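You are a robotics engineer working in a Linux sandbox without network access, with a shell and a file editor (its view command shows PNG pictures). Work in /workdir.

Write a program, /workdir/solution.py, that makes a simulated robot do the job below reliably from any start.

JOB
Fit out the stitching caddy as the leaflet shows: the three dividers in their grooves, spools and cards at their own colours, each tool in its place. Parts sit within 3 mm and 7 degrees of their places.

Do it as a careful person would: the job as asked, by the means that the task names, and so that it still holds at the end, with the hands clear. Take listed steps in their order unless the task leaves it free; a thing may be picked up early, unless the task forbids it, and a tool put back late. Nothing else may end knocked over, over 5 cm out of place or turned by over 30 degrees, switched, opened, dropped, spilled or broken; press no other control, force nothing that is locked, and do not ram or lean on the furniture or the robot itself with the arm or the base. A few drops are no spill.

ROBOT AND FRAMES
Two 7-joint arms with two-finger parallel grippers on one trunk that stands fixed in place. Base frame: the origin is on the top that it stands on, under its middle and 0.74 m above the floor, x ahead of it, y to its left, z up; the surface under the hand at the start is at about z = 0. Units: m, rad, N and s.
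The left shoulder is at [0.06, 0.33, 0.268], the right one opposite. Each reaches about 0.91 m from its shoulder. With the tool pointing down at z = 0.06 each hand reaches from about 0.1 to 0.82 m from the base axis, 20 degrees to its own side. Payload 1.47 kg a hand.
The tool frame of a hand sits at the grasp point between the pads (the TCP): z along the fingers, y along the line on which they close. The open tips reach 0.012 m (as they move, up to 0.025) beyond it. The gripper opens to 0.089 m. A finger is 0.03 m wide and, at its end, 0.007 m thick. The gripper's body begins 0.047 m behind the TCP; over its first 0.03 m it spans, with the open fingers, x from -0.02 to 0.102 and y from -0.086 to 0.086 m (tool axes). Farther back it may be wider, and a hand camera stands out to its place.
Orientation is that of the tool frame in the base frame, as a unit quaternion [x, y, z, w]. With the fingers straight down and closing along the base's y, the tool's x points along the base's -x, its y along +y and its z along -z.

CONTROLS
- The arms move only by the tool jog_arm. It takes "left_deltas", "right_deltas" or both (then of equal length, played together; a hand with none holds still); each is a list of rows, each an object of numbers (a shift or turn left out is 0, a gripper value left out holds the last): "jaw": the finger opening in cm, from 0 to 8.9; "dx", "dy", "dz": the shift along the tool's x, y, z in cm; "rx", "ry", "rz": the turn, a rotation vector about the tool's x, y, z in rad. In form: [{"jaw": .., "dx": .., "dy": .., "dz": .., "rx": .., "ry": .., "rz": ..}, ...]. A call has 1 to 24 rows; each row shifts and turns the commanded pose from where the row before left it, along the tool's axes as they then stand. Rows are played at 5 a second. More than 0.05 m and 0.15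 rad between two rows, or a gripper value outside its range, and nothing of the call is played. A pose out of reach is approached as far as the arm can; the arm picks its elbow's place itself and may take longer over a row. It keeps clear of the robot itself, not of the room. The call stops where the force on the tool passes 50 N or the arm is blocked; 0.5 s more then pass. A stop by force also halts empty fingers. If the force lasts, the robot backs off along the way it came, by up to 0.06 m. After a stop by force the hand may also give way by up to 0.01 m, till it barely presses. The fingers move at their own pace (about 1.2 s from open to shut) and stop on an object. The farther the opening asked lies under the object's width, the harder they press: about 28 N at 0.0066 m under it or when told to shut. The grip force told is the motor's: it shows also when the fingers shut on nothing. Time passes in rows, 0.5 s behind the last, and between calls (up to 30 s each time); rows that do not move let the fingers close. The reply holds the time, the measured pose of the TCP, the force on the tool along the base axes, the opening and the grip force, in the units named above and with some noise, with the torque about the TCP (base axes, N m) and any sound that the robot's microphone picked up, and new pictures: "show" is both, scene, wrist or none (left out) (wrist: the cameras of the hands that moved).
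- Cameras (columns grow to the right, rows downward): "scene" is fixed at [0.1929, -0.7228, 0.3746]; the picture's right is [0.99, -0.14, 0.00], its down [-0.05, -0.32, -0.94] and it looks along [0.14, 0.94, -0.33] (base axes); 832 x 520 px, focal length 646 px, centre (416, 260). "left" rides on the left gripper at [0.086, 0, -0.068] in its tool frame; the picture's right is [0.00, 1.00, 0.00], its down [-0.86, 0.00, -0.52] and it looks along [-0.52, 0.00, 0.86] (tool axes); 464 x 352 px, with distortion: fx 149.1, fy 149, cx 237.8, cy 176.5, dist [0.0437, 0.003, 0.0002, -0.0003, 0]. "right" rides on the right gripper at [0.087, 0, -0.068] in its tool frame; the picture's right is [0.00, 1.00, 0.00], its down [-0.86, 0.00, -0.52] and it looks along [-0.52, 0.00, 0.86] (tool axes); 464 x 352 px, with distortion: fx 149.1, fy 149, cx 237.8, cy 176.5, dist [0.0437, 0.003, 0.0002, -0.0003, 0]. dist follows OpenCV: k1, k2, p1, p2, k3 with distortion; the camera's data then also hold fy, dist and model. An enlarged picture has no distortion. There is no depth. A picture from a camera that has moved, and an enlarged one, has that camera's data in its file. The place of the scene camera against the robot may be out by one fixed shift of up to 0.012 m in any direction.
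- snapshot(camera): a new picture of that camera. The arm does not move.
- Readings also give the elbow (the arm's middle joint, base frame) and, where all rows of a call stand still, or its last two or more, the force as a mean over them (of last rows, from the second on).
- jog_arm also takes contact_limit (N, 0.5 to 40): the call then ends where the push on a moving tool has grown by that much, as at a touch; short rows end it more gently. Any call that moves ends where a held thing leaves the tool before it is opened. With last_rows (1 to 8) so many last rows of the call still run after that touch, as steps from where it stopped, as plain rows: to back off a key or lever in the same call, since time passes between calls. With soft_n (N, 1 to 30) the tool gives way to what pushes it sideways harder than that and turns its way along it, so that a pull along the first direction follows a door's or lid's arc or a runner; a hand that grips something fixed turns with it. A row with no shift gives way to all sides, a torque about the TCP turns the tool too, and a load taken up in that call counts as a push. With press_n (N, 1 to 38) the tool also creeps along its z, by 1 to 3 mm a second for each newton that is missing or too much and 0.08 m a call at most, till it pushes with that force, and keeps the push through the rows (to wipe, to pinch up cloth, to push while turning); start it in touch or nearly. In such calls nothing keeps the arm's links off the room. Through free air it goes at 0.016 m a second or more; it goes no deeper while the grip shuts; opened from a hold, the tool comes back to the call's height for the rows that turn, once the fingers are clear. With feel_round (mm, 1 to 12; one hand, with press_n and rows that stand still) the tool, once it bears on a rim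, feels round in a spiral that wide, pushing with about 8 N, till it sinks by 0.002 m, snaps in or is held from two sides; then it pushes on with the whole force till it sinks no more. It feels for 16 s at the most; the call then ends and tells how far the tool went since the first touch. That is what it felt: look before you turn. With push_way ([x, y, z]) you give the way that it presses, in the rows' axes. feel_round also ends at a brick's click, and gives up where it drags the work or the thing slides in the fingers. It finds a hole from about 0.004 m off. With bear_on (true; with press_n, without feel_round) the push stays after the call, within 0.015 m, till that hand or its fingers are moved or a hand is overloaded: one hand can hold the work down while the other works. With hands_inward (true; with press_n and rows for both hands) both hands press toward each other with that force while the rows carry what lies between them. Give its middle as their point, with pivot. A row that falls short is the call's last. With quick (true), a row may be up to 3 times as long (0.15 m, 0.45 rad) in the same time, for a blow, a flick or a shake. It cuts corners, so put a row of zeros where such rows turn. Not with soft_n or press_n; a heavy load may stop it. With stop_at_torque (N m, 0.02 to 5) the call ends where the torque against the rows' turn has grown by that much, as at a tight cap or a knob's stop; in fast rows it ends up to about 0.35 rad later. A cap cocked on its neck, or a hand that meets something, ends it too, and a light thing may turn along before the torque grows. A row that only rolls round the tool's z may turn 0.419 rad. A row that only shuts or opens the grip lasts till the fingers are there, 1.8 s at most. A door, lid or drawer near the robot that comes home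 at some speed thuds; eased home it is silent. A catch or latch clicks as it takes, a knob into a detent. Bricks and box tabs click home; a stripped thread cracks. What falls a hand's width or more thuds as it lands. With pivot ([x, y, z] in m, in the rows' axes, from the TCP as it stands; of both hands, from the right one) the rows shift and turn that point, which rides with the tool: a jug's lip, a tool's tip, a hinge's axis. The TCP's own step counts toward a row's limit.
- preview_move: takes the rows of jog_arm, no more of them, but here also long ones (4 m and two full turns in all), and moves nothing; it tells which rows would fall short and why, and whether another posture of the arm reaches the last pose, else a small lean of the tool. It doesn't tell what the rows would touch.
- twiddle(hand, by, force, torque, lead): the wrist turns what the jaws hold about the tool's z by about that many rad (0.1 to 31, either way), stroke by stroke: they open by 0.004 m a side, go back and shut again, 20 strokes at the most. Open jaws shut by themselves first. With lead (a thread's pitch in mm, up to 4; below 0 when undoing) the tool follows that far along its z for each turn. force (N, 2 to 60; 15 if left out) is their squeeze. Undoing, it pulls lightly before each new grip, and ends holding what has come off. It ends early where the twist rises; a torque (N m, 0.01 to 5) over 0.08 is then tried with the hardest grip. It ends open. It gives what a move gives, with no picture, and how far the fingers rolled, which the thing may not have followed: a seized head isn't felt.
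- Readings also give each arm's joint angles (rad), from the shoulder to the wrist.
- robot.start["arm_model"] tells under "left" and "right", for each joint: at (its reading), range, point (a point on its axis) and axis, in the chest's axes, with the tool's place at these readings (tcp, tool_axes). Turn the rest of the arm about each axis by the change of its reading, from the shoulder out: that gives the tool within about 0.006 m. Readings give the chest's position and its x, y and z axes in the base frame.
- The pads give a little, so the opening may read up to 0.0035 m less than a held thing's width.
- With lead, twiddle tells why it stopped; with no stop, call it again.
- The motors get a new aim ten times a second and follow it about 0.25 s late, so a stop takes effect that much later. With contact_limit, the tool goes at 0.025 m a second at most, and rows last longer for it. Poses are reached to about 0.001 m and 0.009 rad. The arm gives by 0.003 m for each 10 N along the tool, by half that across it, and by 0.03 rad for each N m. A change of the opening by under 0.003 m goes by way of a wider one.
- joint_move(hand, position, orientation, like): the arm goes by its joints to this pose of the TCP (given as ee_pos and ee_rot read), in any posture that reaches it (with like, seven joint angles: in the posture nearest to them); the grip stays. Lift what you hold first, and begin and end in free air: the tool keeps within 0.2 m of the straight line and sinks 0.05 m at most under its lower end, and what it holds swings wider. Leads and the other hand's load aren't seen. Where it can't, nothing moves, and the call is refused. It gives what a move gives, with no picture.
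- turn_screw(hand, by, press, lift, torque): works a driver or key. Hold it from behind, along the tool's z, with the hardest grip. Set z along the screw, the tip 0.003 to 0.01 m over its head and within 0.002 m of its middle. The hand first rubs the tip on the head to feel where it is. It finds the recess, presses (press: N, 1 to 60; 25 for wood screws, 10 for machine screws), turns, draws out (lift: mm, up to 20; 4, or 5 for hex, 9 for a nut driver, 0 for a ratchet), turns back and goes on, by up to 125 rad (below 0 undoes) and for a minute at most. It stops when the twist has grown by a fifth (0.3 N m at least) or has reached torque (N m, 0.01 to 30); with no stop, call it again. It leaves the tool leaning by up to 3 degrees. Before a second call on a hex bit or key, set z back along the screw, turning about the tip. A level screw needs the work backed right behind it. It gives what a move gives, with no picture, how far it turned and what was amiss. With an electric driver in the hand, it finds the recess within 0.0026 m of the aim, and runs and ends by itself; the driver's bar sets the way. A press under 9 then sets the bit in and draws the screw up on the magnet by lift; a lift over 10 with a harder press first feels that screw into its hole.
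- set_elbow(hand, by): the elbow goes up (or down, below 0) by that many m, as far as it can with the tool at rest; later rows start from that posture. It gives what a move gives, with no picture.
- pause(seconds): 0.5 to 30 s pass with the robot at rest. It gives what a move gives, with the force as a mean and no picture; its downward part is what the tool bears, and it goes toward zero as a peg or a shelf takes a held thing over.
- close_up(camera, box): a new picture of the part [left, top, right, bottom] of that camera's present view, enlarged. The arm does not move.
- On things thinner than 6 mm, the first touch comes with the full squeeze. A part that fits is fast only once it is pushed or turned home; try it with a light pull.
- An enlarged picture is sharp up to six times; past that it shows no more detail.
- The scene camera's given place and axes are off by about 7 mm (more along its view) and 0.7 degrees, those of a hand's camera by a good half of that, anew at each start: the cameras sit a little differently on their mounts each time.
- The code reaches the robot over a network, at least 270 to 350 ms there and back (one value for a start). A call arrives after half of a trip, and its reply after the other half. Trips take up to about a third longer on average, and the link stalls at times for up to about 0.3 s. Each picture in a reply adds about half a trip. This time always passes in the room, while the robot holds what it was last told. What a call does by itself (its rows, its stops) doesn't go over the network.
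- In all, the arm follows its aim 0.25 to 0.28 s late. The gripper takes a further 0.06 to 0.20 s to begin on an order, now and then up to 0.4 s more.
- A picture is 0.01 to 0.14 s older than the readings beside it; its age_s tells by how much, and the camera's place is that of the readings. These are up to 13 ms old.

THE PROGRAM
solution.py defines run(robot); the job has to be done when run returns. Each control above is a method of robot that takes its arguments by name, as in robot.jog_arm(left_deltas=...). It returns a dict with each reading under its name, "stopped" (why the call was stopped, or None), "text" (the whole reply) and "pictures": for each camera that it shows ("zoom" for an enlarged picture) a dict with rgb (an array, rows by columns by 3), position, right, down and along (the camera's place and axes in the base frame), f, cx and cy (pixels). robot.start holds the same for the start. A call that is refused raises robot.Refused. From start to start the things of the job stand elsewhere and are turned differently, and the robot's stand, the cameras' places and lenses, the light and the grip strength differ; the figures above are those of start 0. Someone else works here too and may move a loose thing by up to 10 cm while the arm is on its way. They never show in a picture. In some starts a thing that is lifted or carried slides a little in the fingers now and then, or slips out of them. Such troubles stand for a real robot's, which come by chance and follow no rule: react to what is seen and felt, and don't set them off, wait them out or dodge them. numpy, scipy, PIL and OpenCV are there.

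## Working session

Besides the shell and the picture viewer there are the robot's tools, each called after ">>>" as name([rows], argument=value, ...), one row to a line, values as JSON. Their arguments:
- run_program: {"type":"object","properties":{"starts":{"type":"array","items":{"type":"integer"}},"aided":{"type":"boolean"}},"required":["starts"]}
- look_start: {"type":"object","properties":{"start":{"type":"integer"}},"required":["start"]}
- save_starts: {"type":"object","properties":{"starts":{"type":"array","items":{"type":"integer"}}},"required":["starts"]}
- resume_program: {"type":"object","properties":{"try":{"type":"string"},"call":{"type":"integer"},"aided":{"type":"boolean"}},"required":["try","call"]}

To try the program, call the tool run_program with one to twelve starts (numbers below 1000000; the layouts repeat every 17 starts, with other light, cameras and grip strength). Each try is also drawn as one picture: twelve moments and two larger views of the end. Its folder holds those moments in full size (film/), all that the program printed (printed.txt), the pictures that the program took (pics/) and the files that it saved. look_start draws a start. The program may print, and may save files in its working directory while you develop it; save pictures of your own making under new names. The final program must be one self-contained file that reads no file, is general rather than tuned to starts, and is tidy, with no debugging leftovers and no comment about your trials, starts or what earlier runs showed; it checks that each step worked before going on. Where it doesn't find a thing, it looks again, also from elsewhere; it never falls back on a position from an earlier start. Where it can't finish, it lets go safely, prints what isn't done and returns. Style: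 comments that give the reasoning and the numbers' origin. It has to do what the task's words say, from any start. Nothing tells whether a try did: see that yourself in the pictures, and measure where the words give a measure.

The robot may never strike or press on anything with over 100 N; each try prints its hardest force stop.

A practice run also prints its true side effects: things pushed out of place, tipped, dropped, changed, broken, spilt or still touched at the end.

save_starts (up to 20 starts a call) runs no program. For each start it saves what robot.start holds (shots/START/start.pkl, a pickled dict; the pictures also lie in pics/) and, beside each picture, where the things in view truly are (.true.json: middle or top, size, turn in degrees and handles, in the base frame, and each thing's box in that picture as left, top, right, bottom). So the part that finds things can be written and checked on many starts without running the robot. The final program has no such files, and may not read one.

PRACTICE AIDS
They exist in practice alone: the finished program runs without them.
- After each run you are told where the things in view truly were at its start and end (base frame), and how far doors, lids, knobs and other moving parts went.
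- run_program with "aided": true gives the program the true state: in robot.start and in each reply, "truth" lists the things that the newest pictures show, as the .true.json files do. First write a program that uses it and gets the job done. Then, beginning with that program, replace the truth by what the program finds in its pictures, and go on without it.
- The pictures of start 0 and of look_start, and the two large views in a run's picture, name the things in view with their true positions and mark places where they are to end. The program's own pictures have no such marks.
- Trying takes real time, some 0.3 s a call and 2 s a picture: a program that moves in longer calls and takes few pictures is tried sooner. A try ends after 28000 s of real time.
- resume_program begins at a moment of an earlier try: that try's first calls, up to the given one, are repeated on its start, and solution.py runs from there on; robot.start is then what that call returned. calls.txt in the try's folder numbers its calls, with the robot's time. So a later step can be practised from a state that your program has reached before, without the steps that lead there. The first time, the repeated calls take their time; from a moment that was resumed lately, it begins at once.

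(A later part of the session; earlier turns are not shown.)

```bash
cd /workdir; ls runs/*; cat runs/004*/printed.txt | cut -c1-700
```

```text
runs/002_start1:
pics

runs/003_start0:
calls.txt
film
film.png
pics
printed.txt
solution.py

runs/004_start0:
calls.txt
exp1.pkl
film
film.png
pics
printed.txt
solution.py
right hand would fall short: row 1 (row 1: the arm is stretched; short by 0.709 m and 0.0 rad; no clear posture reaches the last pose from here)
{'stopped': None, 'text': 'every row is in reach', 'every row is in reach': '', 'pictures': {}}
{'stopped': None, 'text': '3.07 times; it has an f, cx and cy of its own', '3.07 times; it has an f, cx and cy of its own': ''}
{'stopped': None, 'text': 'taken', 'taken': ''}
left go [0.3  0.5  0.33] err mm [0.1 1.8 0.2] mrad [0. 0. 0.] None F [-0.2, -0.3, -0.5] open 0.0888 q [0.778, -1.129, -0.738, 2.234, -0.682, 1.84, -2.946] t 4.7
right go [0.346 0.055 0.155] err mm [ 1.  -0.2 -2. ] mrad [-2.  0.  0.] None F [0.5, -0.4, 0.2] open 0.0887 q [0.949, 0.124, -0.019, 2.119, 0.002, 0.901, -2.213] t 6.9
clock: 6.9
left_ee_pos: [0.3, 0.5018, 0.3302]
left_ee_rot: [0.0, 1.0, 0.0, 0.0]
left_wrist_force: [0.6, 0.6, 0.4]
left_moment: [0.0, 0.0, -0.01]
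left_opening: 0.0888
left_gripper_force: 0.0
left_joint angles: [0.778, -1.131, -0.738, 2.234, -0.684, 1.84, -2.946]
left_elbow: [-0.0915, 0.5268, 0.4275]
right_ee_pos: [0.3471, 0.0548, 0.1525]
right_ee_rot: [0.0, 1.0, -0.001, 0.0]
right_wrist_force: [0.5, -0.4, 0.2]
right_moment: [-0.05, 0.02, 0.02]
right_opening: 0.0887
right_gripper_force: 0.1
right_joint angles: [0.949, 0.124, -0.019, 2.119, 0.002, 0.901, -2.213]
right_elbow: [0.1105, -0.2593, 0.5525]
right joints allow a turn about the tool's z of: [5.236, -0.873]
chest position: [0.0001, 0.0001, 0.268]
chest axes: [[1.0, 0.0, 0.0], [0.0, 1.0, 0.0], [0.0, 0.0, 1.0]]
right go [0.346 0.055 0.155] err mm [-0.3 -0.5  1.2] mrad [0. 0. 2.] None F [0.3, 0.6, 0.4] open 0.0887 q [0.949, 0.115, -0.019, 2.122, 0.002, 0.904, -2.213] t 8.0
right go [0.306 0.055 0.139] err mm [-0.4  0.5  0.1] mrad [ 1.  -2.6 -5.9] None F [-0.5, -0.4, 0.5] open 0.0887 q [1.059, 0.0, 0.045, 2.37, -0.515, 0.675, -1.641] t 11.2
right go [0.306 0.055 0.139] err mm [-0.3  0.3 -0.2] mrad [-0.7 -0.6  3.9] None F [0.1, -1.2, 0.4] open 0.0887 q [1.058, 0.0, 0.045, 2.374, -0.513, 0.672, -1.653] t 12.2
right go [0.341 0.079 0.135] err mm [ 0.1 -0.   1.1] mrad [-0.8  1.8  0.5] None F [0.2, 0.0, -0.8] open 0.0887 q [0.908, 0.199, 0.065, 2.072, -0.016, 0.873, -2.948] t 16.5
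right go [0.341 0.079 0.135] err mm [-0.  -1.1 -0.1] mrad [-0.8  1.8 -1.4] None F [0.0, 0.3, 0.8] open 0.0887 q [0.908, 0.199, 0.063, 2.079, -0.016, 0.867, -2.946] t 17.5
right go [0.317 0.084 0.155] err mm [ 0.5  0.5 -0.5] mrad [ 1.4 -4.2 -1.4] None F [-0.2, -0.4, -0.2] open 0.0887 q [-0.26, 0.866, 1.552, 2.021, -0.927, 1.269, -3.056] t 21.9
right go [0.317 0.084 0.155] err mm [ 0.3  0.5 -0.1] mrad [ 2.8  5.7 -1.4] None F [-0.4, 0.8, 0.7] open 0.0887 q [-0.258, 0.867, 1.552, 2.018, -0.918, 1.271, -3.061] t 22.9
right go [0.317 0.062 0.115] err mm [-0.9  0.5  0.1] mrad [-5.3 -6.6  4.6] None F [-0.2, -0.5, -0.6] open 0.0887 q [-0.6, 0.993, 1.567, 2.372, -1.204, 0.824, -3.004] t 26.3
right go [0.317 0.062 0.115] err mm [ 1.2  0.  -0.1] mrad [4.9 4.2 0.7] None F [-0.1, -0.2, 0.1] open 0.0887 q [-0.607, 1.004, 1.562, 2.372, -1.203, 0.817, -3.012] t 27.4
right go [0.293 0.079 0.135] err mm [ 18.6 -15.  -16.5] mrad [ 248.2  109.1 -613. ] None F [-0.5, -0.2, 0.0] open 0.0887 q [-0.391, 1.883, 1.892, 2.281, -1.655, 1.751, -3.063] t 30.8
right go [0.293 0.079 0.135] err mm [ 19.  -15.1 -16.9] mrad [ 243.7  104.1 -613.4] None F [0.3, 0.5, 0.6] open 0.0887 q [-0.414, 1.798, 1.854, 2.278, -1.607, 1.676, -3.058] t 32.0
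right go [0.293 0.031 0.2  ] err mm [ 0.5 -0.   1. ] mrad [ 2.  -4.3 -1. ] None F [0.0, -0.7, -0.4] open 0.0887 q [-0.422, 1.513, 2.039, 2.358, -1.443, 1.752, -1.983] t 36.3
right go [0.293 0.031 0.2  ] err mm [-0.5  0.4 -0.3] mrad [-4.9  5.7  3. ] None F [-0.1, -0.3, -0.5] open 0.0887 q [-0.417, 1.511, 2.035, 2.349, -1.433, 1.756, -1.986] t 37.3
right go [0.341 0.031 0.135] err mm [ 0.5 -0.1  0.2] mrad [-2.3 -5.5  4. ] None F [0.1, 0.3, -0.5] open 0.0887 q [-0.368, 1.466, 1.822, 2.112, -1.354, 1.733, -0.586] t 42.8
right go [0.341 0.031 0.135] err mm [-1.  -0.9  0.3] mrad [-1.8  0.8 -3.1] None F [0.3, -0.3, -0.4] open 0.0887 q [-0.372, 1.47, 1.824, 2.114, -1.349, 1.733, -0.581] t 43.8
right go [0.317 0.026 0.155] err mm [0.4 0.7 0.3] mrad [5.7 0.  2.8] None F [-0.2, 0.9, 0.5] open 0.0887 q [-0.398, 1.386, 1.848, 2.162, -1.264, 1.684, 0.236] t 47.9
right go [0.317 0.026 0.155] err mm [-0.5 -0.6 -0.3] mrad [-1.4  1.4  2.8] None F [-0.3, -0.7, -0.4] open 0.0887 q [-0.396, 1.382, 1.847, 2.161, -1.257, 1.689, 0.234] t 48.9
right go [0.317 0.048 0.115] err mm [ 1.5 -0.2  0. ] mrad [-2.2  3.2 -6.3] None F [-0.8, -0.9, -0.3] open 0.0887 q [-0.035, 1.267, 1.621, 1.824, -1.18, 1.883, 0.239] t 52.3
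right go [0.317 0.048 0.115] err mm [-1.1  0.5 -1. ] mrad [-0.5 -8.1  2.9] None F [-0.7, -1.0, 0.6] open 0.0887 q [-0.033, 1.265, 1.621, 1.836, -1.189, 1.88, 0.243] t 53.4
right go [ 0.3  -0.1   0.25] err mm [ 0.9 -1.3 -0.9] mrad [6. 0. 0.] None F [-0.2, -0.3, 0.3] open 0.0887 q [-0.599, 1.602, 2.272, 2.306, -1.08, 2.091, -1.312] t 58.9
jaw 0.089 0.0887 0.1 59.9
jaw 0.06 0.0597 0.0 62.4
jaw 0.04 0.0401 0.2 64.8
jaw 0.02 0.0201 0.1 67.2
jaw 0.01 0.0099 0.0 69.5
jaw 0.0 0.0 22.8 71.9
```

```bash
cd /workdir; cat > dev/mont.py <<'E'
import numpy as np, cv2
def mont(ims, cols, name, scale=1.0):
    h=max(i.shape[0] for i in ims); w=max(i.shape[1] for i in ims)
    rows=(len(ims)+cols-1)//cols
    M=np.zeros((rows*h,cols*w,3),np.uint8)
    for k,i in enumerate(ims):
        M[k//cols*h:k//cols*h+i.shape[0],k%cols*w:k%cols*w+i.shape[1]]=i
    if scale!=1: M=cv2.resize(M,None,fx=scale,fy=scale,interpolation=cv2.INTER_AREA if scale<1 else cv2.INTER_CUBIC)
    cv2.imwrite(name,M[:,:,::-1])
E
python3 - <<'E'
import pickle,sys,numpy as np
sys.path.insert(0,'dev')
from mont import mont
L=pickle.load(open('runs/004_start0/exp1.pkl','rb'))
print(len(L))
mont([L[i]['pic']['rgb'] for i in (0,1,2,3,16,17,18,19)],4,'dev/a.png')
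mont([L[i]['pic']['rgb'] for i in (40,44,50,45,47,51)],3,'dev/b.png')
from scipy.spatial.transform import Rotation as Rot
for e in L[::4]:
    p=e['pic']; s=e['st']; R=Rot.from_quat(s['right_ee_rot']).as_matrix()
    A=np.stack([p['right'],p['down'],p['along']],1)
    print(np.round(R.T@(p['position']-s['right_ee_pos'])*1000,2), np.round((R.T@A).T.ravel(),4),p['f'])
E
```

```text
52
[ 8.57e+01 -3.00e-02 -6.79e+01] [-0.0027  1.      0.0015 -0.8556 -0.0015 -0.5178 -0.5178 -0.0026  0.8556] 297.8
[ 85.83  -0.21 -67.92] [-1.200e-03  1.000e+00  2.500e-03 -8.559e-01  4.000e-04 -5.172e-01
 -5.172e-01 -2.600e-03  8.559e-01] 270.6
[ 86.25  -0.77 -67.84] [-1.500e-03  1.000e+00  2.700e-03 -8.565e-01  1.000e-04 -5.162e-01
 -5.162e-01 -3.100e-03  8.564e-01] 271.8
[ 86.71  -0.54 -67.55] [-1.400e-03  1.000e+00  1.000e-03 -8.575e-01 -8.000e-04 -5.145e-01
 -5.145e-01 -1.500e-03  8.575e-01] 296.3
[ 86.49  -0.68 -68.  ] [-9.000e-04  1.000e+00  1.600e-03 -8.572e-01  1.000e-04 -5.150e-01
 -5.150e-01 -1.900e-03  8.572e-01] 231.2
[ 86.59  -0.8  -68.47] [-2.0000e-04  1.0001e+00  5.0000e-04 -8.5670e-01  1.0000e-04 -5.1580e-01
 -5.1580e-01 -6.0000e-04  8.5660e-01] 241.5
[ 86.23  -0.59 -67.67] [-1.100e-03  1.000e+00  2.800e-03 -8.567e-01  4.000e-04 -5.161e-01
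 -5.160e-01 -3.000e-03  8.566e-01] 362.2
[ 85.86   0.39 -67.97] [-1.300e-03  1.000e+00  1.000e-03 -8.558e-01 -6.000e-04 -5.174e-01
 -5.174e-01 -1.600e-03  8.558e-01] 271.9
[ 86.6    0.75 -67.92] [-1.100e-03  1.000e+00 -9.000e-04 -8.549e-01 -1.400e-03 -5.187e-01
 -5.187e-01  1.000e-04  8.549e-01] 296.3
[ 86.47   0.98 -67.92] [-1.500e-03  1.000e+00  5.000e-04 -8.553e-01 -9.000e-04 -5.182e-01
 -5.182e-01 -1.200e-03  8.553e-01] 232.0
[ 85.8   -0.41 -67.9 ] [-7.000e-04  1.000e+00  1.800e-03 -8.554e-01  5.000e-04 -5.180e-01
 -5.180e-01 -1.900e-03  8.554e-01] 149.1
[ 85.8   -0.41 -67.9 ] [-6.000e-04  1.000e+00  1.800e-03 -8.555e-01  6.000e-04 -5.179e-01
 -5.179e-01 -1.900e-03  8.555e-01] 149.1
[ 85.7   -0.41 -67.9 ] [-6.000e-04  1.000e+00  1.900e-03 -8.555e-01  6.000e-04 -5.178e-01
 -5.178e-01 -1.900e-03  8.555e-01] 149.1
```

View /workdir/dev/a.png

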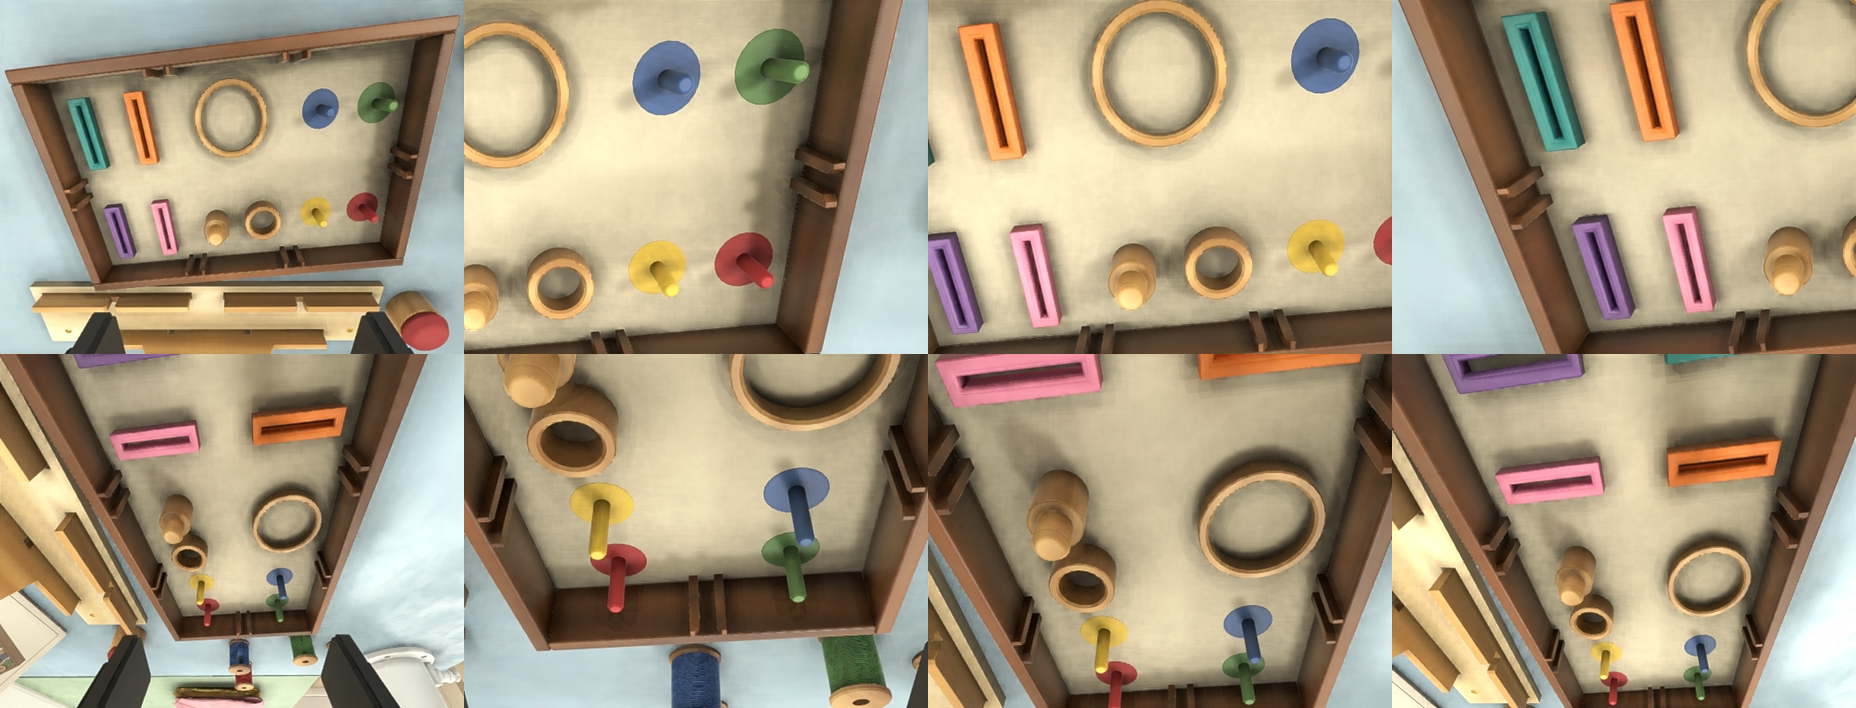

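View /workdir/dev/b.png

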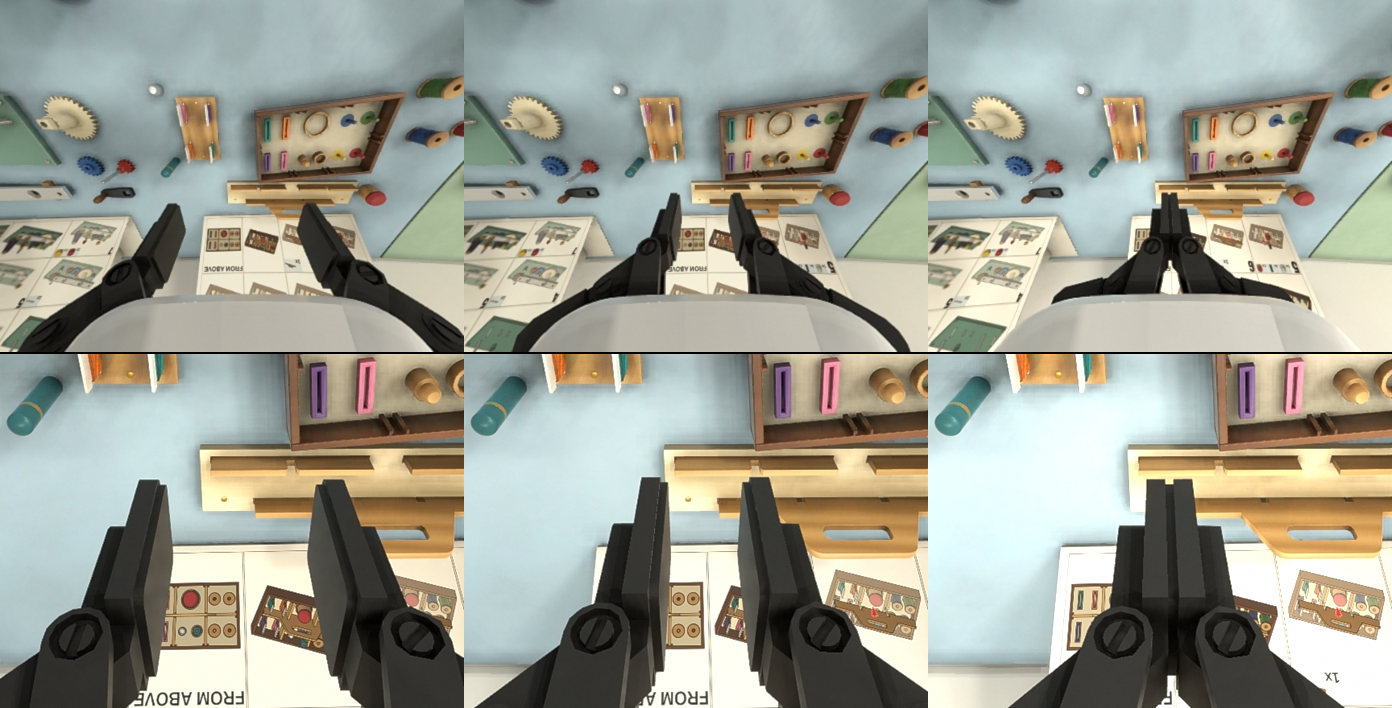

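```bash
cd /workdir; cat > dev/ba1.py <<'E'
import pickle,sys,numpy as np,cv2
from scipy.optimize import least_squares
from scipy.spatial.transform import Rotation as Rot
L=[e for e in pickle.load(open('runs/004_start0/exp1.pkl','rb')) if e['tag'] in('caddy','part')]
th=np.radians(-84); RC=Rot.from_euler('z',th).as_matrix(); C=np.array([.317,.055,0])
def cam(e,m=np.zeros(6)):
    p=e['pic']; A=np.stack([p['right'],p['down'],p['along']],1); u,_,vt=np.linalg.svd(A); A=u@vt
    return p['position']+A@m[:3], A@Rot.from_rotvec(m[3:]).as_matrix()
def proj(e,P,m=np.zeros(6)):
    c,A=cam(e,m); v=(P-c)@A; p=e['pic']
    return v[...,:2]/v[...,2:]*p['f']+[p['cx'],p['cy']]
def ortho(e,z,m=np.zeros(6),res=0.0002,box=(-.125,.125,-.08,.08),RC=RC,C=C):
    xs=np.arange(box[0],box[1],res); ys=np.arange(box[3],box[2],-res); X,Y=np.meshgrid(xs,ys)
    P=np.stack([X,Y,np.full_like(X,z)],-1)@RC.T+C
    uv=proj(e,P,m).astype(np.float32)-0.5
    return cv2.remap(e['pic']['rgb'],uv[...,0],uv[...,1],cv2.INTER_CUBIC)
if __name__=='__main__':
    from mont import mont
    mont([ortho(L[i],0.007,res=0.0004) for i in (0,12,24,32)],2,'dev/a.png')
E
PYTHONPATH=dev python3 dev/ba1.py
```

```text
Traceback (most recent call last):
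  File "/workdir/dev/ba1.py", line 1, in <module>
    import pickle,sys,numpy as np,cv2
ModuleNotFoundError: No module named 'cv2'
```

View /workdir/dev/a.png

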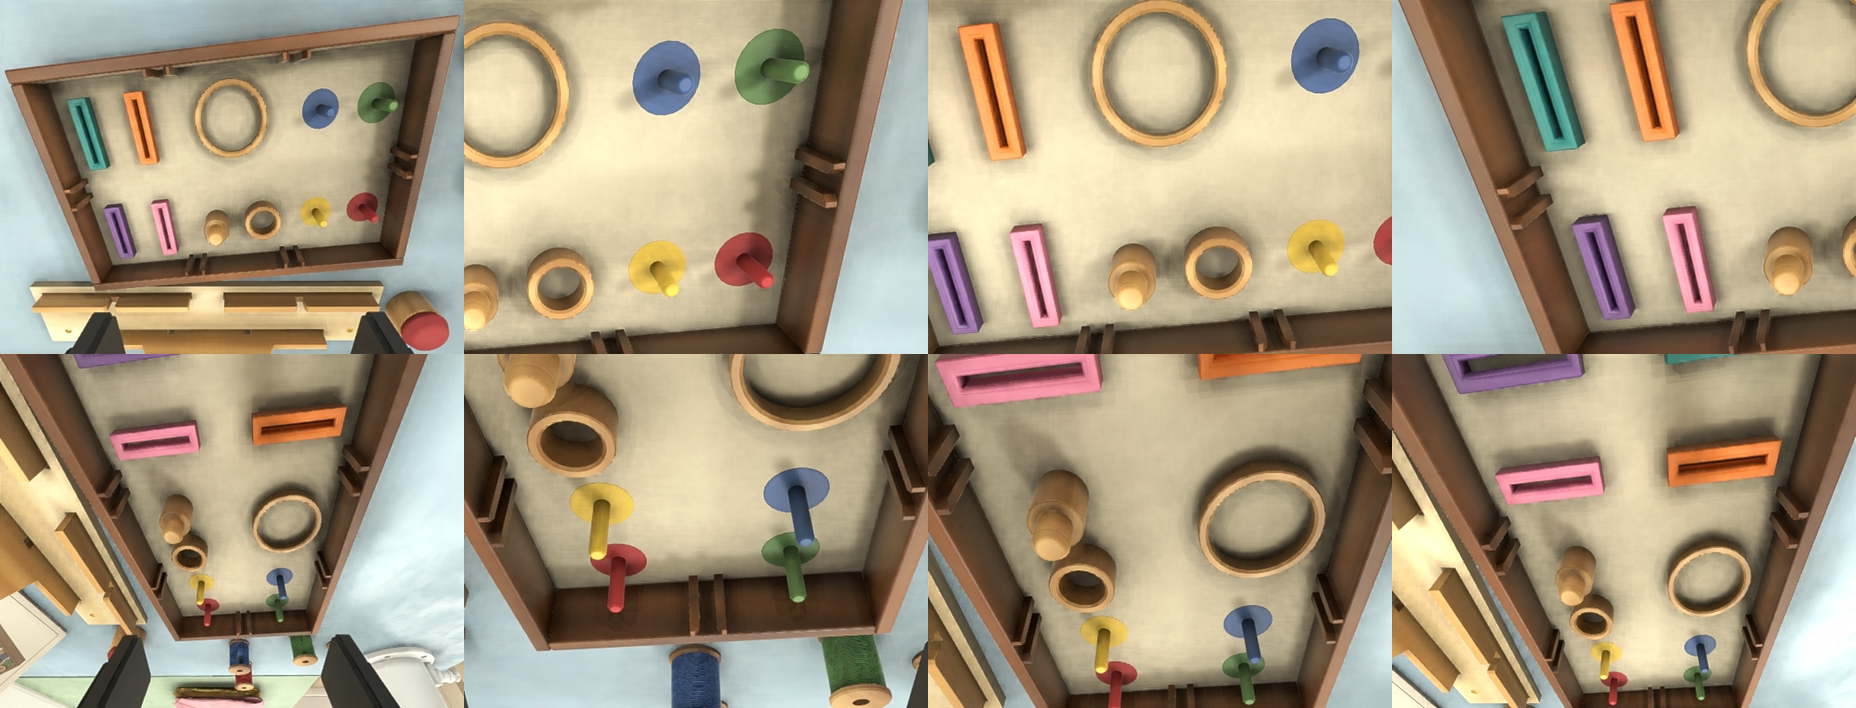

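```bash
cd /workdir; python3 dev/ba1.py
```

```text
(no output)
```

View /workdir/dev/a.png

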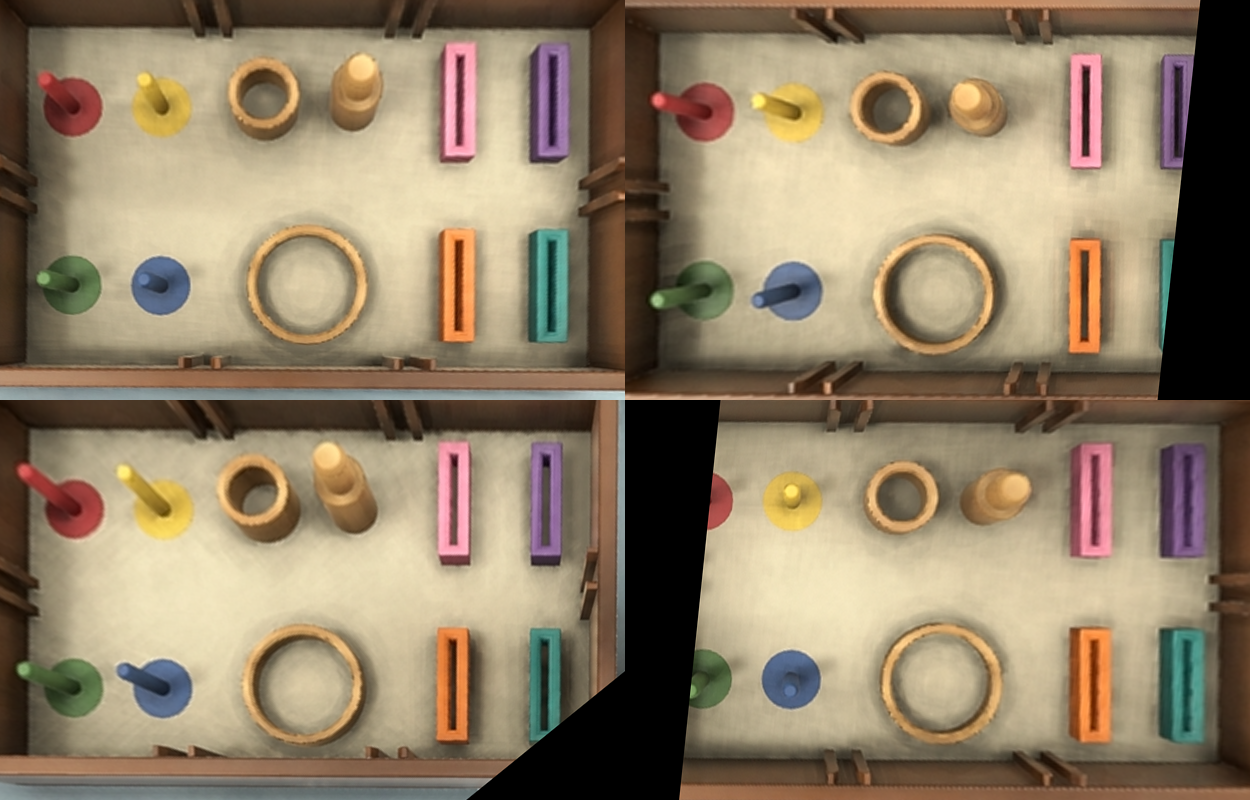

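```bash
cd /workdir; mkdir -p src; cat > src/10_geometry.py <<'E'
import itertools
import math

import cv2
import numpy as np
from scipy.spatial import ConvexHull
from scipy.spatial.transform import Rotation

MM = 1e-3
UP = np.array([0.0, 0.0, 1.0])


# ---------------------------------------------------------------------------
# Poses are 4 x 4 matrices, in metres.
# ---------------------------------------------------------------------------

def pose(position=(0, 0, 0), axes=None):
    matrix = np.eye(4)
    matrix[:3, 3] = position
    if axes is not None:
        matrix[:3, :3] = axes
    return matrix


def turn(vector):
    return Rotation.from_rotvec(vector).as_matrix()


def upright(x, y, yaw=0.0, z=0.0):
    return pose((x, y, z), turn(UP * yaw))


def nudge(six):
    """The pose of a shift (first three numbers) and a rotation vector."""
    return pose(six[:3], turn(six[3:]))


def inverse(matrix):
    return pose(-matrix[:3, :3].T @ matrix[:3, 3], matrix[:3, :3].T)


def carry(matrix, points):
    return np.asarray(points) @ matrix[:3, :3].T + matrix[:3, 3]


def rotation_of(matrix):
    return Rotation.from_matrix(matrix[:3, :3]).as_rotvec()


def yaw_of(matrix):
    return math.atan2(matrix[1, 0], matrix[0, 0])


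def unit(vector):
    vector = np.asarray(vector, float)
    return vector / (np.linalg.norm(vector, axis=-1, keepdims=True) + 1e-12)


def wrap(angle):
    return (angle + math.pi) % (2 * math.pi) - math.pi
E
cat > src/20_shape.py <<'E'


# ---------------------------------------------------------------------------
# Shapes. One description of a thing serves for its edges in a picture, for
# what it hides, and for keeping the hand clear of it.
# ---------------------------------------------------------------------------

class Shape:
    """A union of prisms and turned bodies. Sizes are given in mm."""

    EDGE_STEP = 2.0       # mm between the points that are tried on an edge
    MAX_FACES = 14        # a twelve-sided drum with its two lids

    def __init__(self):
        self.planes = np.zeros((0, self.MAX_FACES, 4))   # convex pieces
        self.colours = []                                # one name a piece
        self.corners = np.zeros((0, 3))
        self.edge_rows = np.zeros((0, 13))   # point, tangent, two normals, always shown
        self.cones = []

    def piece(self, corners, colour):
        corners = np.asarray(corners, float) * MM
        faces = ConvexHull(corners).equations
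        faces = faces[np.unique(faces.round(5) + 0.0, axis=0, return_index=True)[1]]
        padded = np.resize(faces, (self.MAX_FACES, 4))
        self.planes = np.concatenate([self.planes, padded[None]])
        self.colours.append(colour)
        self.corners = np.vstack([self.corners, corners])
        return self

    def add_edge(self, points, tangents, normal_a, normal_b, marked):
        columns = [np.asarray(points) * MM, tangents, normal_a, normal_b]
        rows = np.hstack([np.broadcast_to(c, (len(points), 3)) for c in columns]
                         + [np.full((len(points), 1), float(marked))])
        self.edge_rows = np.vstack([self.edge_rows, rows])

    def line(self, a, b, normal_a, normal_b):
        a, b = np.array(a, float), np.array(b, float)
        count = max(1, round(np.linalg.norm(b - a) / self.EDGE_STEP + 0.013))
        share = (np.arange(count)[:, None] + 0.5) / count
        self.add_edge(a + share * (b - a), unit(b - a), normal_a, normal_b, True)

    def box(self, xs, ys, zs, colour, edges=True):
        spans = [sorted(xs), sorted(ys), sorted(zs)]
        self.piece(list(itertools.product(*spans)), colour)
        if edges:
            axes = np.eye(3)
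            for along in range(3):
                u, v = (along + 1) % 3, (along + 2) % 3
                for i, j in itertools.product((0, 1), repeat=2):
                    foot = axes[u] * spans[u][i] + axes[v] * spans[v][j]
                    self.line(foot + axes[along] * spans[along][0], foot + axes[along] * spans[along][1],
                              axes[u] * (2 * i - 1), axes[v] * (2 * j - 1))
        return self

    def outline(self, corners, thickness):
        """The edges of a board in the x-z plane, with its wood on the left of the way round."""
        sides = list(zip(corners, corners[1:] + corners[:1]))
        normals = [unit([b[1] - a[1], 0, a[0] - b[0]]) for a, b in sides]
        half = thickness / 2
        for k, (a, b) in enumerate(sides):
            for sign in (-1, 1):
                self.line((a[0], sign * half, a[1]), (b[0], sign * half, b[1]), normals[k], (0, sign, 0))
            if normals[k] @ normals[k - 1] < 0.8:
                self.line((a[0], -half, a[1]), (a[0], half, a[1]), normals[k], normals[k - 1])
        return self

    def slab(self, corners, thickness, colour):
        """A convex piece of such a board."""
        return self.piece([(x, s * thickness / 2, z) for x, z in corners for s in (-1, 1)], colour)

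    def lathe(self, x, y, profile, bore=0.0):
        """A turned body: (radius, height, colour of the stretch below) from the foot up."""
        centre = np.array([x, y, 0.0])

        def circle(radius, height, angles):
            return centre + np.stack([radius * np.cos(angles), radius * np.sin(angles),
                                      np.full(len(angles), float(height))], 1)

        twelve = np.arange(13) * math.pi / 6
        for (r0, z0, _), (r1, z1, colour) in zip(profile, profile[1:]):
            if z1 > z0 and bore:
                for k in range(12):
                    self.piece(np.vstack([circle(r, z, twelve[k:k + 2]) for r, z in
                                          ((r0, z0), (r1, z1), (bore * 1.04, z0), (bore * 1.04, z1))]), colour)
            elif z1 > z0:
                self.piece(np.vstack([circle(r0, z0, twelve[:12]), circle(r1, z1, twelve[:12])]), colour)
        foot, head = profile[0], profile[-1]
        path = [(bore, foot[1], foot[2])] + list(profile) + [(bore, head[1], head[2])]
        if bore:
            path.append((bore, foot[1], head[2]))
        normals = [unit([b[1] - a[1], a[0] - b[0]]) for a, b in zip(path, path[1:])]
        for k in range(1, len(path) - 1):
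            radius, height, colour = path[k]
            count = max(12, round(2 * math.pi * radius / self.EDGE_STEP + 0.013))
            angles = np.arange(count) * 2 * math.pi / count
            outward = np.stack([np.cos(angles), np.sin(angles), np.zeros(count)], 1)
            below, above = (outward * n[0] + UP * n[1] for n in normals[k - 1:k + 1])
            marked = normals[k - 1] @ normals[k] < 0.5 or colour != path[k + 1][2]
            self.add_edge(circle(radius, height, angles), np.cross(UP, outward), below, above, marked)
        self.cones += [(centre * MM, a[0] * MM, a[1] * MM, b[0] * MM, b[1] * MM)
                       for a, b in zip(profile, profile[1:]) if b[1] - a[1] > 1.0]
        return self

    def all_edges(self, eye):
        """Edge points, their tangents, and which of them face an eye (all in the shape's frame)."""
        rows = self.edge_rows
        sight = unit(eye - rows[:, :3])
        a, b = (sight * rows[:, 6:9]).sum(1), (sight * rows[:, 9:12]).sum(1)
        shown = np.where(rows[:, 12] > 0, np.maximum(a, b) > 0, a * b < 0)
        points, tangents, shown = [rows[:, :3]], [rows[:, 3:6]], [shown]
        for centre, r0, z0, r1, z1 in self.cones:
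            # The sight grazes a cone where its normal stands square to the sight.
            offset = eye - centre
            cosine = (r0 + (offset[2] - z0) * (r1 - r0) / (z1 - z0)) / (math.hypot(*offset[:2]) + 1e-9)
            count = max(1, round((z1 - z0) / MM / self.EDGE_STEP * 1.5 + 0.013))
            share = (np.arange(count)[:, None] + 0.5) / count
            for sign in (-1, 1):
                angle = math.atan2(offset[1], offset[0]) + sign * math.acos(np.clip(cosine, -1, 1))
                outward = np.array([math.cos(angle), math.sin(angle), 0])
                low, high = centre + outward * r0 + UP * z0, centre + outward * r1 + UP * z1
                points.append(low + share * (high - low))
                tangents.append(np.tile(unit(high - low), (count, 1)))
                shown.append(np.full(count, abs(cosine) < 0.95))
        return np.vstack(points), np.vstack(tangents), np.concatenate(shown)

    def entry(self, eye, points):
        """Where the sight from an eye to each point first enters the shape (1 is at the
        point, infinity is never), and through which piece."""
        normals = self.planes[..., :3].astype(np.float32)
        height = (normals @ eye + self.planes[..., 3]).astype(np.float32)
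        rate = ((points - eye).astype(np.float32) @ normals.reshape(-1, 3).T).reshape((-1,) + height.shape)
        rate[np.abs(rate) < 1e-9] = 1e-9
        cross = -height / rate
        enter = np.where(rate < 0, cross, 0).max(2)
        leave = np.where(rate > 0, cross, np.inf).min(2)
        enter[enter >= leave] = np.inf
        return enter.min(1), enter.argmin(1)

    def distance(self, points):
        """How far points are outside the shape; near a corner it tells a little too little."""
        heights = points @ self.planes[..., :3].reshape(-1, 3).T + self.planes[..., 3].ravel()
        return heights.reshape(len(points), -1, self.MAX_FACES).max(2).min(1)
E
cat > dev/fitdims.py <<'E'
import pickle,sys,numpy as np,cv2
for f in ('10_geometry','20_shape'): exec(open(f'/workdir/src/{f}.py').read())
from mont import mont
class V:
    def __init__(s,e):
        p=e['pic']; A=np.stack([p['right'],p['down'],p['along']],1); u,_,vt=np.linalg.svd(A)
        s.T=pose(p['position'],u@vt); s.f=p['f']; s.c=np.array([p['cx'],p['cy']])-0.5; s.rgb=p['rgb']; s.e=e
        im=cv2.GaussianBlur(p['rgb'].astype(np.float32),(0,0),0.7)
        M=np.array([[.33,.34,.33],[1,-1,0],[.5,.5,-1]],np.float32); s.im=im@M.T
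    def proj(s,Pc): return Pc[:,:2]/Pc[:,2:]*s.f+s.c
def search(v,uv,n,reach):
    t=np.stack([-n[:,1],n[:,0]],1); k=np.arange(-reach-1.5,reach+1.51,0.5)
    pr=0
    for a in (-1.5,0,1.5):
        q=(uv[:,None]+n[:,None]*k[None,:,None]+t[:,None]*a).astype(np.float32)
        pr=pr+cv2.remap(v.im,q[...,0],q[...,1],cv2.INTER_LINEAR,borderMode=cv2.BORDER_REPLICATE)/3
    g=np.linalg.norm(pr[:,2:]-pr[:,:-2],axis=2); k=k[1:-1]
    peak=(g[:,1:-1]>=g[:,2:])&(g[:,1:-1]>g[:,:-2])
    sc=np.where(peak,g[:,1:-1]*np.exp(-0.5*(k[1:-1]/reach*1.2)**2),0); i=sc.argmax(1)+1; r=np.arange(len(uv))
    a,b,c=g[r,i-1],g[r,i],g[r,i+1]; off=k[i]+0.25*(a-c)/np.minimum(a-2*b+c,-1e-6)
    return off,np.where(sc.max(1)>0,b,0)
def match(v,shape,Tco,reach_mm,others=()):
    eye=inverse(Tco)[:3,3]; P,T,sh=shape.all_edges(eye); Pc=carry(Tco,P); uv=v.proj(Pc); h,w=v.rgb.shape[:2]
    sh&=(Pc[:,2]>0.02)&(uv[:,0]>4)&(uv[:,0]<w-5)&(uv[:,1]>4)&(uv[:,1]<h-5)
    idx=np.nonzero(sh)[0]
    if len(idx)==0: return None
    d=np.linalg.norm(P[idx]-eye,axis=1)
    vis=shape.entry(eye,P[idx])[0]>1-0.0006/d
    for s2,T2 in others:
        Ti=inverse(T2); vis&=s2.entry(Ti[:3,3],carry(Ti,Pc[idx]))[0]>1-0.0006/d
    idx=idx[vis]
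    if len(idx)==0: return None
    t=v.proj(carry(Tco,P[idx]+T[idx]*1e-4))-uv[idx]; t=unit(t); n=np.stack([-t[:,1],t[:,0]],1)
    reach=max(1.5,round(2*reach_mm*MM*v.f/np.median(Pc[idx,2]))/2)
    off,g=search(v,uv[idx],n,reach); ok=g>5
    return idx[ok],n[ok],(uv[idx]+n*off[:,None])[ok],g[ok],uv[idx]
def fit(views,build,dims,free,Tfun,x,reaches,prior=None,others=lambda v,x:()):
    """Tfun(v,x)-> object to camera"""
    x=np.array(x,float); dims=dict(dims)
    for reach in reaches:
        sh=build(dims); shs=[build({**dims,k:dims[k]+1e-4}) for k in free]
        Js,rs,ws=[],[],[]; per=[]
        for v in views:
            T=Tfun(v,x); m=match(v,sh,T,reach,others(v,x))
            if m is None or len(m[0])==0: per.append(0); continue
            idx,n,q,g,_=m; eye=inverse(T)[:3,3]; P=sh.all_edges(eye)[0][idx]
            res=lambda T,P:((v.proj(carry(T,P))-q)*n).sum(1)
            r=res(T,P); J=[(res(Tfun(v,x+1e-6*e),P)-r)/1e-3 for e in np.eye(len(x))]
            J+=[(res(T,s2.all_edges(eye)[0][idx])-r)/1e-4 for s2 in shs]
            Js.append(np.array(J).T); rs.append(r); ws.append(np.minimum(g/20,1)); per.append(np.median(np.abs(r)))
        J=np.vstack(Js); r=np.concatenate(rs); w0=np.concatenate(ws); d=np.zeros(J.shape[1])
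        for it in range(12):
            e=r+J@d; s=max(0.25,1.5*np.median(np.abs(e))); w=w0/(1+(e/s)**2)
            H=(J*w[:,None]).T@J+np.eye(len(d))*0.5; d=-np.linalg.solve(H,(J*w[:,None]).T@r)
        x+=d[:len(x)]*1e-3
        for k,dd in zip(free,d[len(x):]): dims[k]+=dd
        print(reach,len(r),'med res',np.median(np.abs(r+J@d)).round(3),(x*1000).round(2))
    sd=np.sqrt(np.diag(np.linalg.inv(H)))*0.5
    print({k:(round(float(dims[k]),2),round(float(s),2)) for k,s in zip(free,sd[len(x):])}); print('per view',np.round(per,2))
    return x,dims
def draw(v,sh,T,scale=2,others=()):
    im=cv2.resize(v.rgb,None,fx=scale,fy=scale,interpolation=cv2.INTER_CUBIC); m=match(v,sh,T,1,others)
    if m is not None:
        for u in m[4]: cv2.circle(im,tuple(np.round(((u+0.5)*scale-0.5)*8).astype(int)),6,(0,255,255),-1,cv2.LINE_AA,3)
    return im
E
cat > dev/m_caddy.py <<'E'
from fitdims import *
def build(d):
    globals().update(d); s=Shape()
    s.box((-L,L),(-W,W),(0,F),'felt',edges=False)
    for g in (-1,1):
        s.box((-L,L),(g*Wi,g*W),(0,H),'walnut',edges=False); s.box((g*Li,g*L),(-W,W),(0,H),'walnut',edges=False)
        s.line((-L,g*W,H),(L,g*W,H),UP,(0,g,0)); s.line((-Li,g*Wi,H),(Li,g*Wi,H),UP,(0,-g,0)); s.line((-Li,g*Wi,F),(Li,g*Wi,F),UP,(0,-g,0))
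        s.line((g*L,-W,H),(g*L,W,H),UP,(g,0,0)); s.line((g*Li,-Wi,H),(g*Li,Wi,H),UP,(-g,0,0)); s.line((g*Li,-Wi,F),(g*Li,Wi,F),UP,(-g,0,0))
        for k in (-1,1):
            s.box((g*Li,g*(Li-ribd)),(k*rib0,k*rib1),(F,ribH2),'walnut')
            for u in (-du,du): s.box((u+k*rib0,u+k*rib1),(g*Wi,g*(Wi-ribd)),(F,ribH),'walnut')
        for u in (p1,p2):
            s.lathe(u,g*row,[(disc,F,'c'),(disc,F+0.2,'c')])
            s.lathe(u,g*row,[(pegr,F,'c'),(pegr,pegH-pegc,'c'),(pegt,pegH,'c')])
        for u in (s1,s2):
            v=g*row2
            for k in (-1,1):
                s.box((u+k*sw,u+k*bw),(v-bl,v+bl),(F,bH),'c',edges=False); s.box((u-bw,u+bw),(v+k*sl,v+k*bl),(F,bH),'c',edges=False)
                for z in (F,bH):
                    s.line((u+k*bw,v-bl,z),(u+k*bw,v+bl,z),UP,(k,0,0)); s.line((u-bw,v+k*bl,z),(u+bw,v+k*bl,z),UP,(0,k,0))
                s.line((u+k*sw,v-sl,bH),(u+k*sw,v+sl,bH),UP,(-k,0,0)); s.line((u-sw,v+k*sl,bH),(u+sw,v+k*sl,bH),UP,(0,-k,0))
    s.lathe(bu,bv,[(bo,F,'w'),(bo,bh,'w')],bore=bi)
    s.lathe(nu,nv,[(no,F,'w'),(no,nh,'w')],bore=ni)
    s.lathe(tu,tv,[(t1,F,'w'),(t1,th1,'w'),(t2,th1,'w'),(t2,th2-2,'w'),(t3,th2,'w')])
    return s
dims=dict(L=120,W=75,Li=113,Wi=68,F=7,H=41,ribd=4,rib0=4,rib1=7,ribH=34,ribH2=34,du=39,p1=-95,p2=-59.5,row=35.5,row2=35.5,disc=11.5,pegr=3,pegH=31,pegc=2,pegt=2,s1=59.5,s2=95,sw=1.7,bw=6,sl=18.5,bl=22.5,bH=16,bu=0,bv=-35.5,bo=24,bi=20.5,bh=15,nu=-18,nv=35.5,no=14,ni=10.5,nh=20,tu=18,tv=35.5,t1=9.5,th1=27,t2=6,th2=40,t3=4.5)
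if __name__=='__main__':
    views=[V(e) for e in pickle.load(open('runs/004_start0/exp1.pkl','rb')) if e['tag'] in('caddy','part')]
    Tf=lambda v,x: inverse(v.T@nudge(x[:6]))@upright(.317+x[6],.055+x[7],np.radians(-84)+x[8])
    x,dims=fit(views[::2],build,dims,[],Tf,np.zeros(9),[5,4,3,2])
    x,dims=fit(views,build,dims,list(dims),Tf,x,[2.5,2,2,1.5,1,1,0.7,0.7])
    pickle.dump((x,dims),open('dev/caddy.pkl','wb')); sh=build(dims)
    mont([draw(views[i],sh,Tf(views[i],x)) for i in (1,3,17,18)],2,'dev/a.png')
E
time python3 dev/m_caddy.py
```

```text
5 38714 med res 1.969 [-1.28  0.08 -1.84 -2.09  0.01 -2.08  0.85 -0.07 -1.79]
4 39437 med res 1.325 [-1.98  0.39 -2.56 -1.97 -0.94  2.07  1.29 -0.01 -8.13]
3 38650 med res 1.111 [ -2.17   0.52  -2.72  -1.84  -2.07   6.4    1.41   0.04 -13.14]
2 37092 med res 0.96 [ -2.35   0.56  -2.69  -1.7   -1.86   8.02   1.43   0.07 -14.67]
{}
per view [0.75 1.06 0.71 1.14 0.96 1.57 0.96 1.81 0.76 1.1  0.77 1.25 0.77 1.51
 0.85 1.52 0.79 1.7  0.79 1.21]
2.5 63195 med res 0.405 [ -2.79   2.17  -3.08   1.62   0.89   5.88   1.36  -0.03 -10.91]
2 60786 med res 0.372 [ -2.85   2.19  -2.97   1.78   1.32   5.41   1.35  -0.04 -10.29]
2 61140 med res 0.377 [-2.84  2.18 -2.9   1.8   1.43  5.12  1.35 -0.04 -9.96]
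1.5 59229 med res 0.344 [ -2.86   2.25  -3.15   1.75   1.34   5.36   1.35  -0.04 -10.26]
1 57290 med res 0.326 [ -2.86   2.28  -3.26   1.71   1.33   5.43   1.35  -0.04 -10.33]
1 57699 med res 0.327 [ -2.86   2.28  -3.3    1.68   1.32   5.43   1.36  -0.04 -10.32]
0.7 56788 med res 0.321 [ -2.86   2.29  -3.31   1.67   1.34   5.41   1.36  -0.04 -10.3 ]
0.7 56762 med res 0.322 [ -2.86   2.28  -3.3    1.66   1.34   5.39   1.36  -0.04 -10.29]
{'L': (118.76, 0.02), 'W': (71.78, 0.02), 'Li': (112.98, 0.02), 'Wi': (67.95, 0.01), 'F': (8.88, 0.01), 'H': (43.7, 0.02), 'ribd': (3.83, 0.01), 'rib0': (3.52, 0.01), 'rib1': (7.45, 0.01), 'ribH': (36.64, 0.03), 'ribH2': (36.63, 0.04), 'du': (38.03, 0.01), 'p1': (-94.97, 0.02), 'p2': (-58.99, 0.01), 'row': (36.0, 0.01), 'row2': (36.01, 0.01), 'disc': (11.91, 0.0), 'pegr': (3.12, 0.0), 'pegH': (32.72, 0.02), 'pegc': (1.75, 0.05), 'pegt': (2.15, 0.01), 's1': (58.99, 0.01), 's2': (95.02, 0.02), 'sw': (1.61, 0.0), 'bw': (5.85, 0.0), 'sl': (17.78, 0.02), 'bl': (21.87, 0.01), 'bH': (17.33, 0.02), 'bu': (-0.07, 0.01), 'bv': (-35.94, 0.01), 'bo': (23.25, 0.01), 'bi': (19.69, 0.01), 'bh': (15.9, 0.02), 'nu': (-17.07, 0.01), 'nv': (35.99, 0.01), 'no': (13.29, 0.01), 'ni': (9.54, 0.01), 'nh': (21.9, 0.02), 'tu': (18.03, 0.01), 'tv': (36.06, 0.01), 't1': (9.42, 0.01), 'th1': (28.71, 0.03), 't2': (6.13, 0.01), 'th2': (41.0, 0.06), 't3': (4.96, 0.06)}
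per view [0.33 0.27 0.26 0.26 0.32 0.36 0.36 0.47 0.29 0.42 0.41 0.47 0.28 0.33
 0.3  0.27 0.31 0.41 0.39 0.31 0.32 0.36 0.3  0.29 0.22 0.35 0.27 0.32
 0.32 0.31 0.31 0.32 0.2  0.25 0.3  0.41 0.34 0.4  0.43 0.43]
real	1m39.478s
user	2m22.845s
sys	0m1.621s
```

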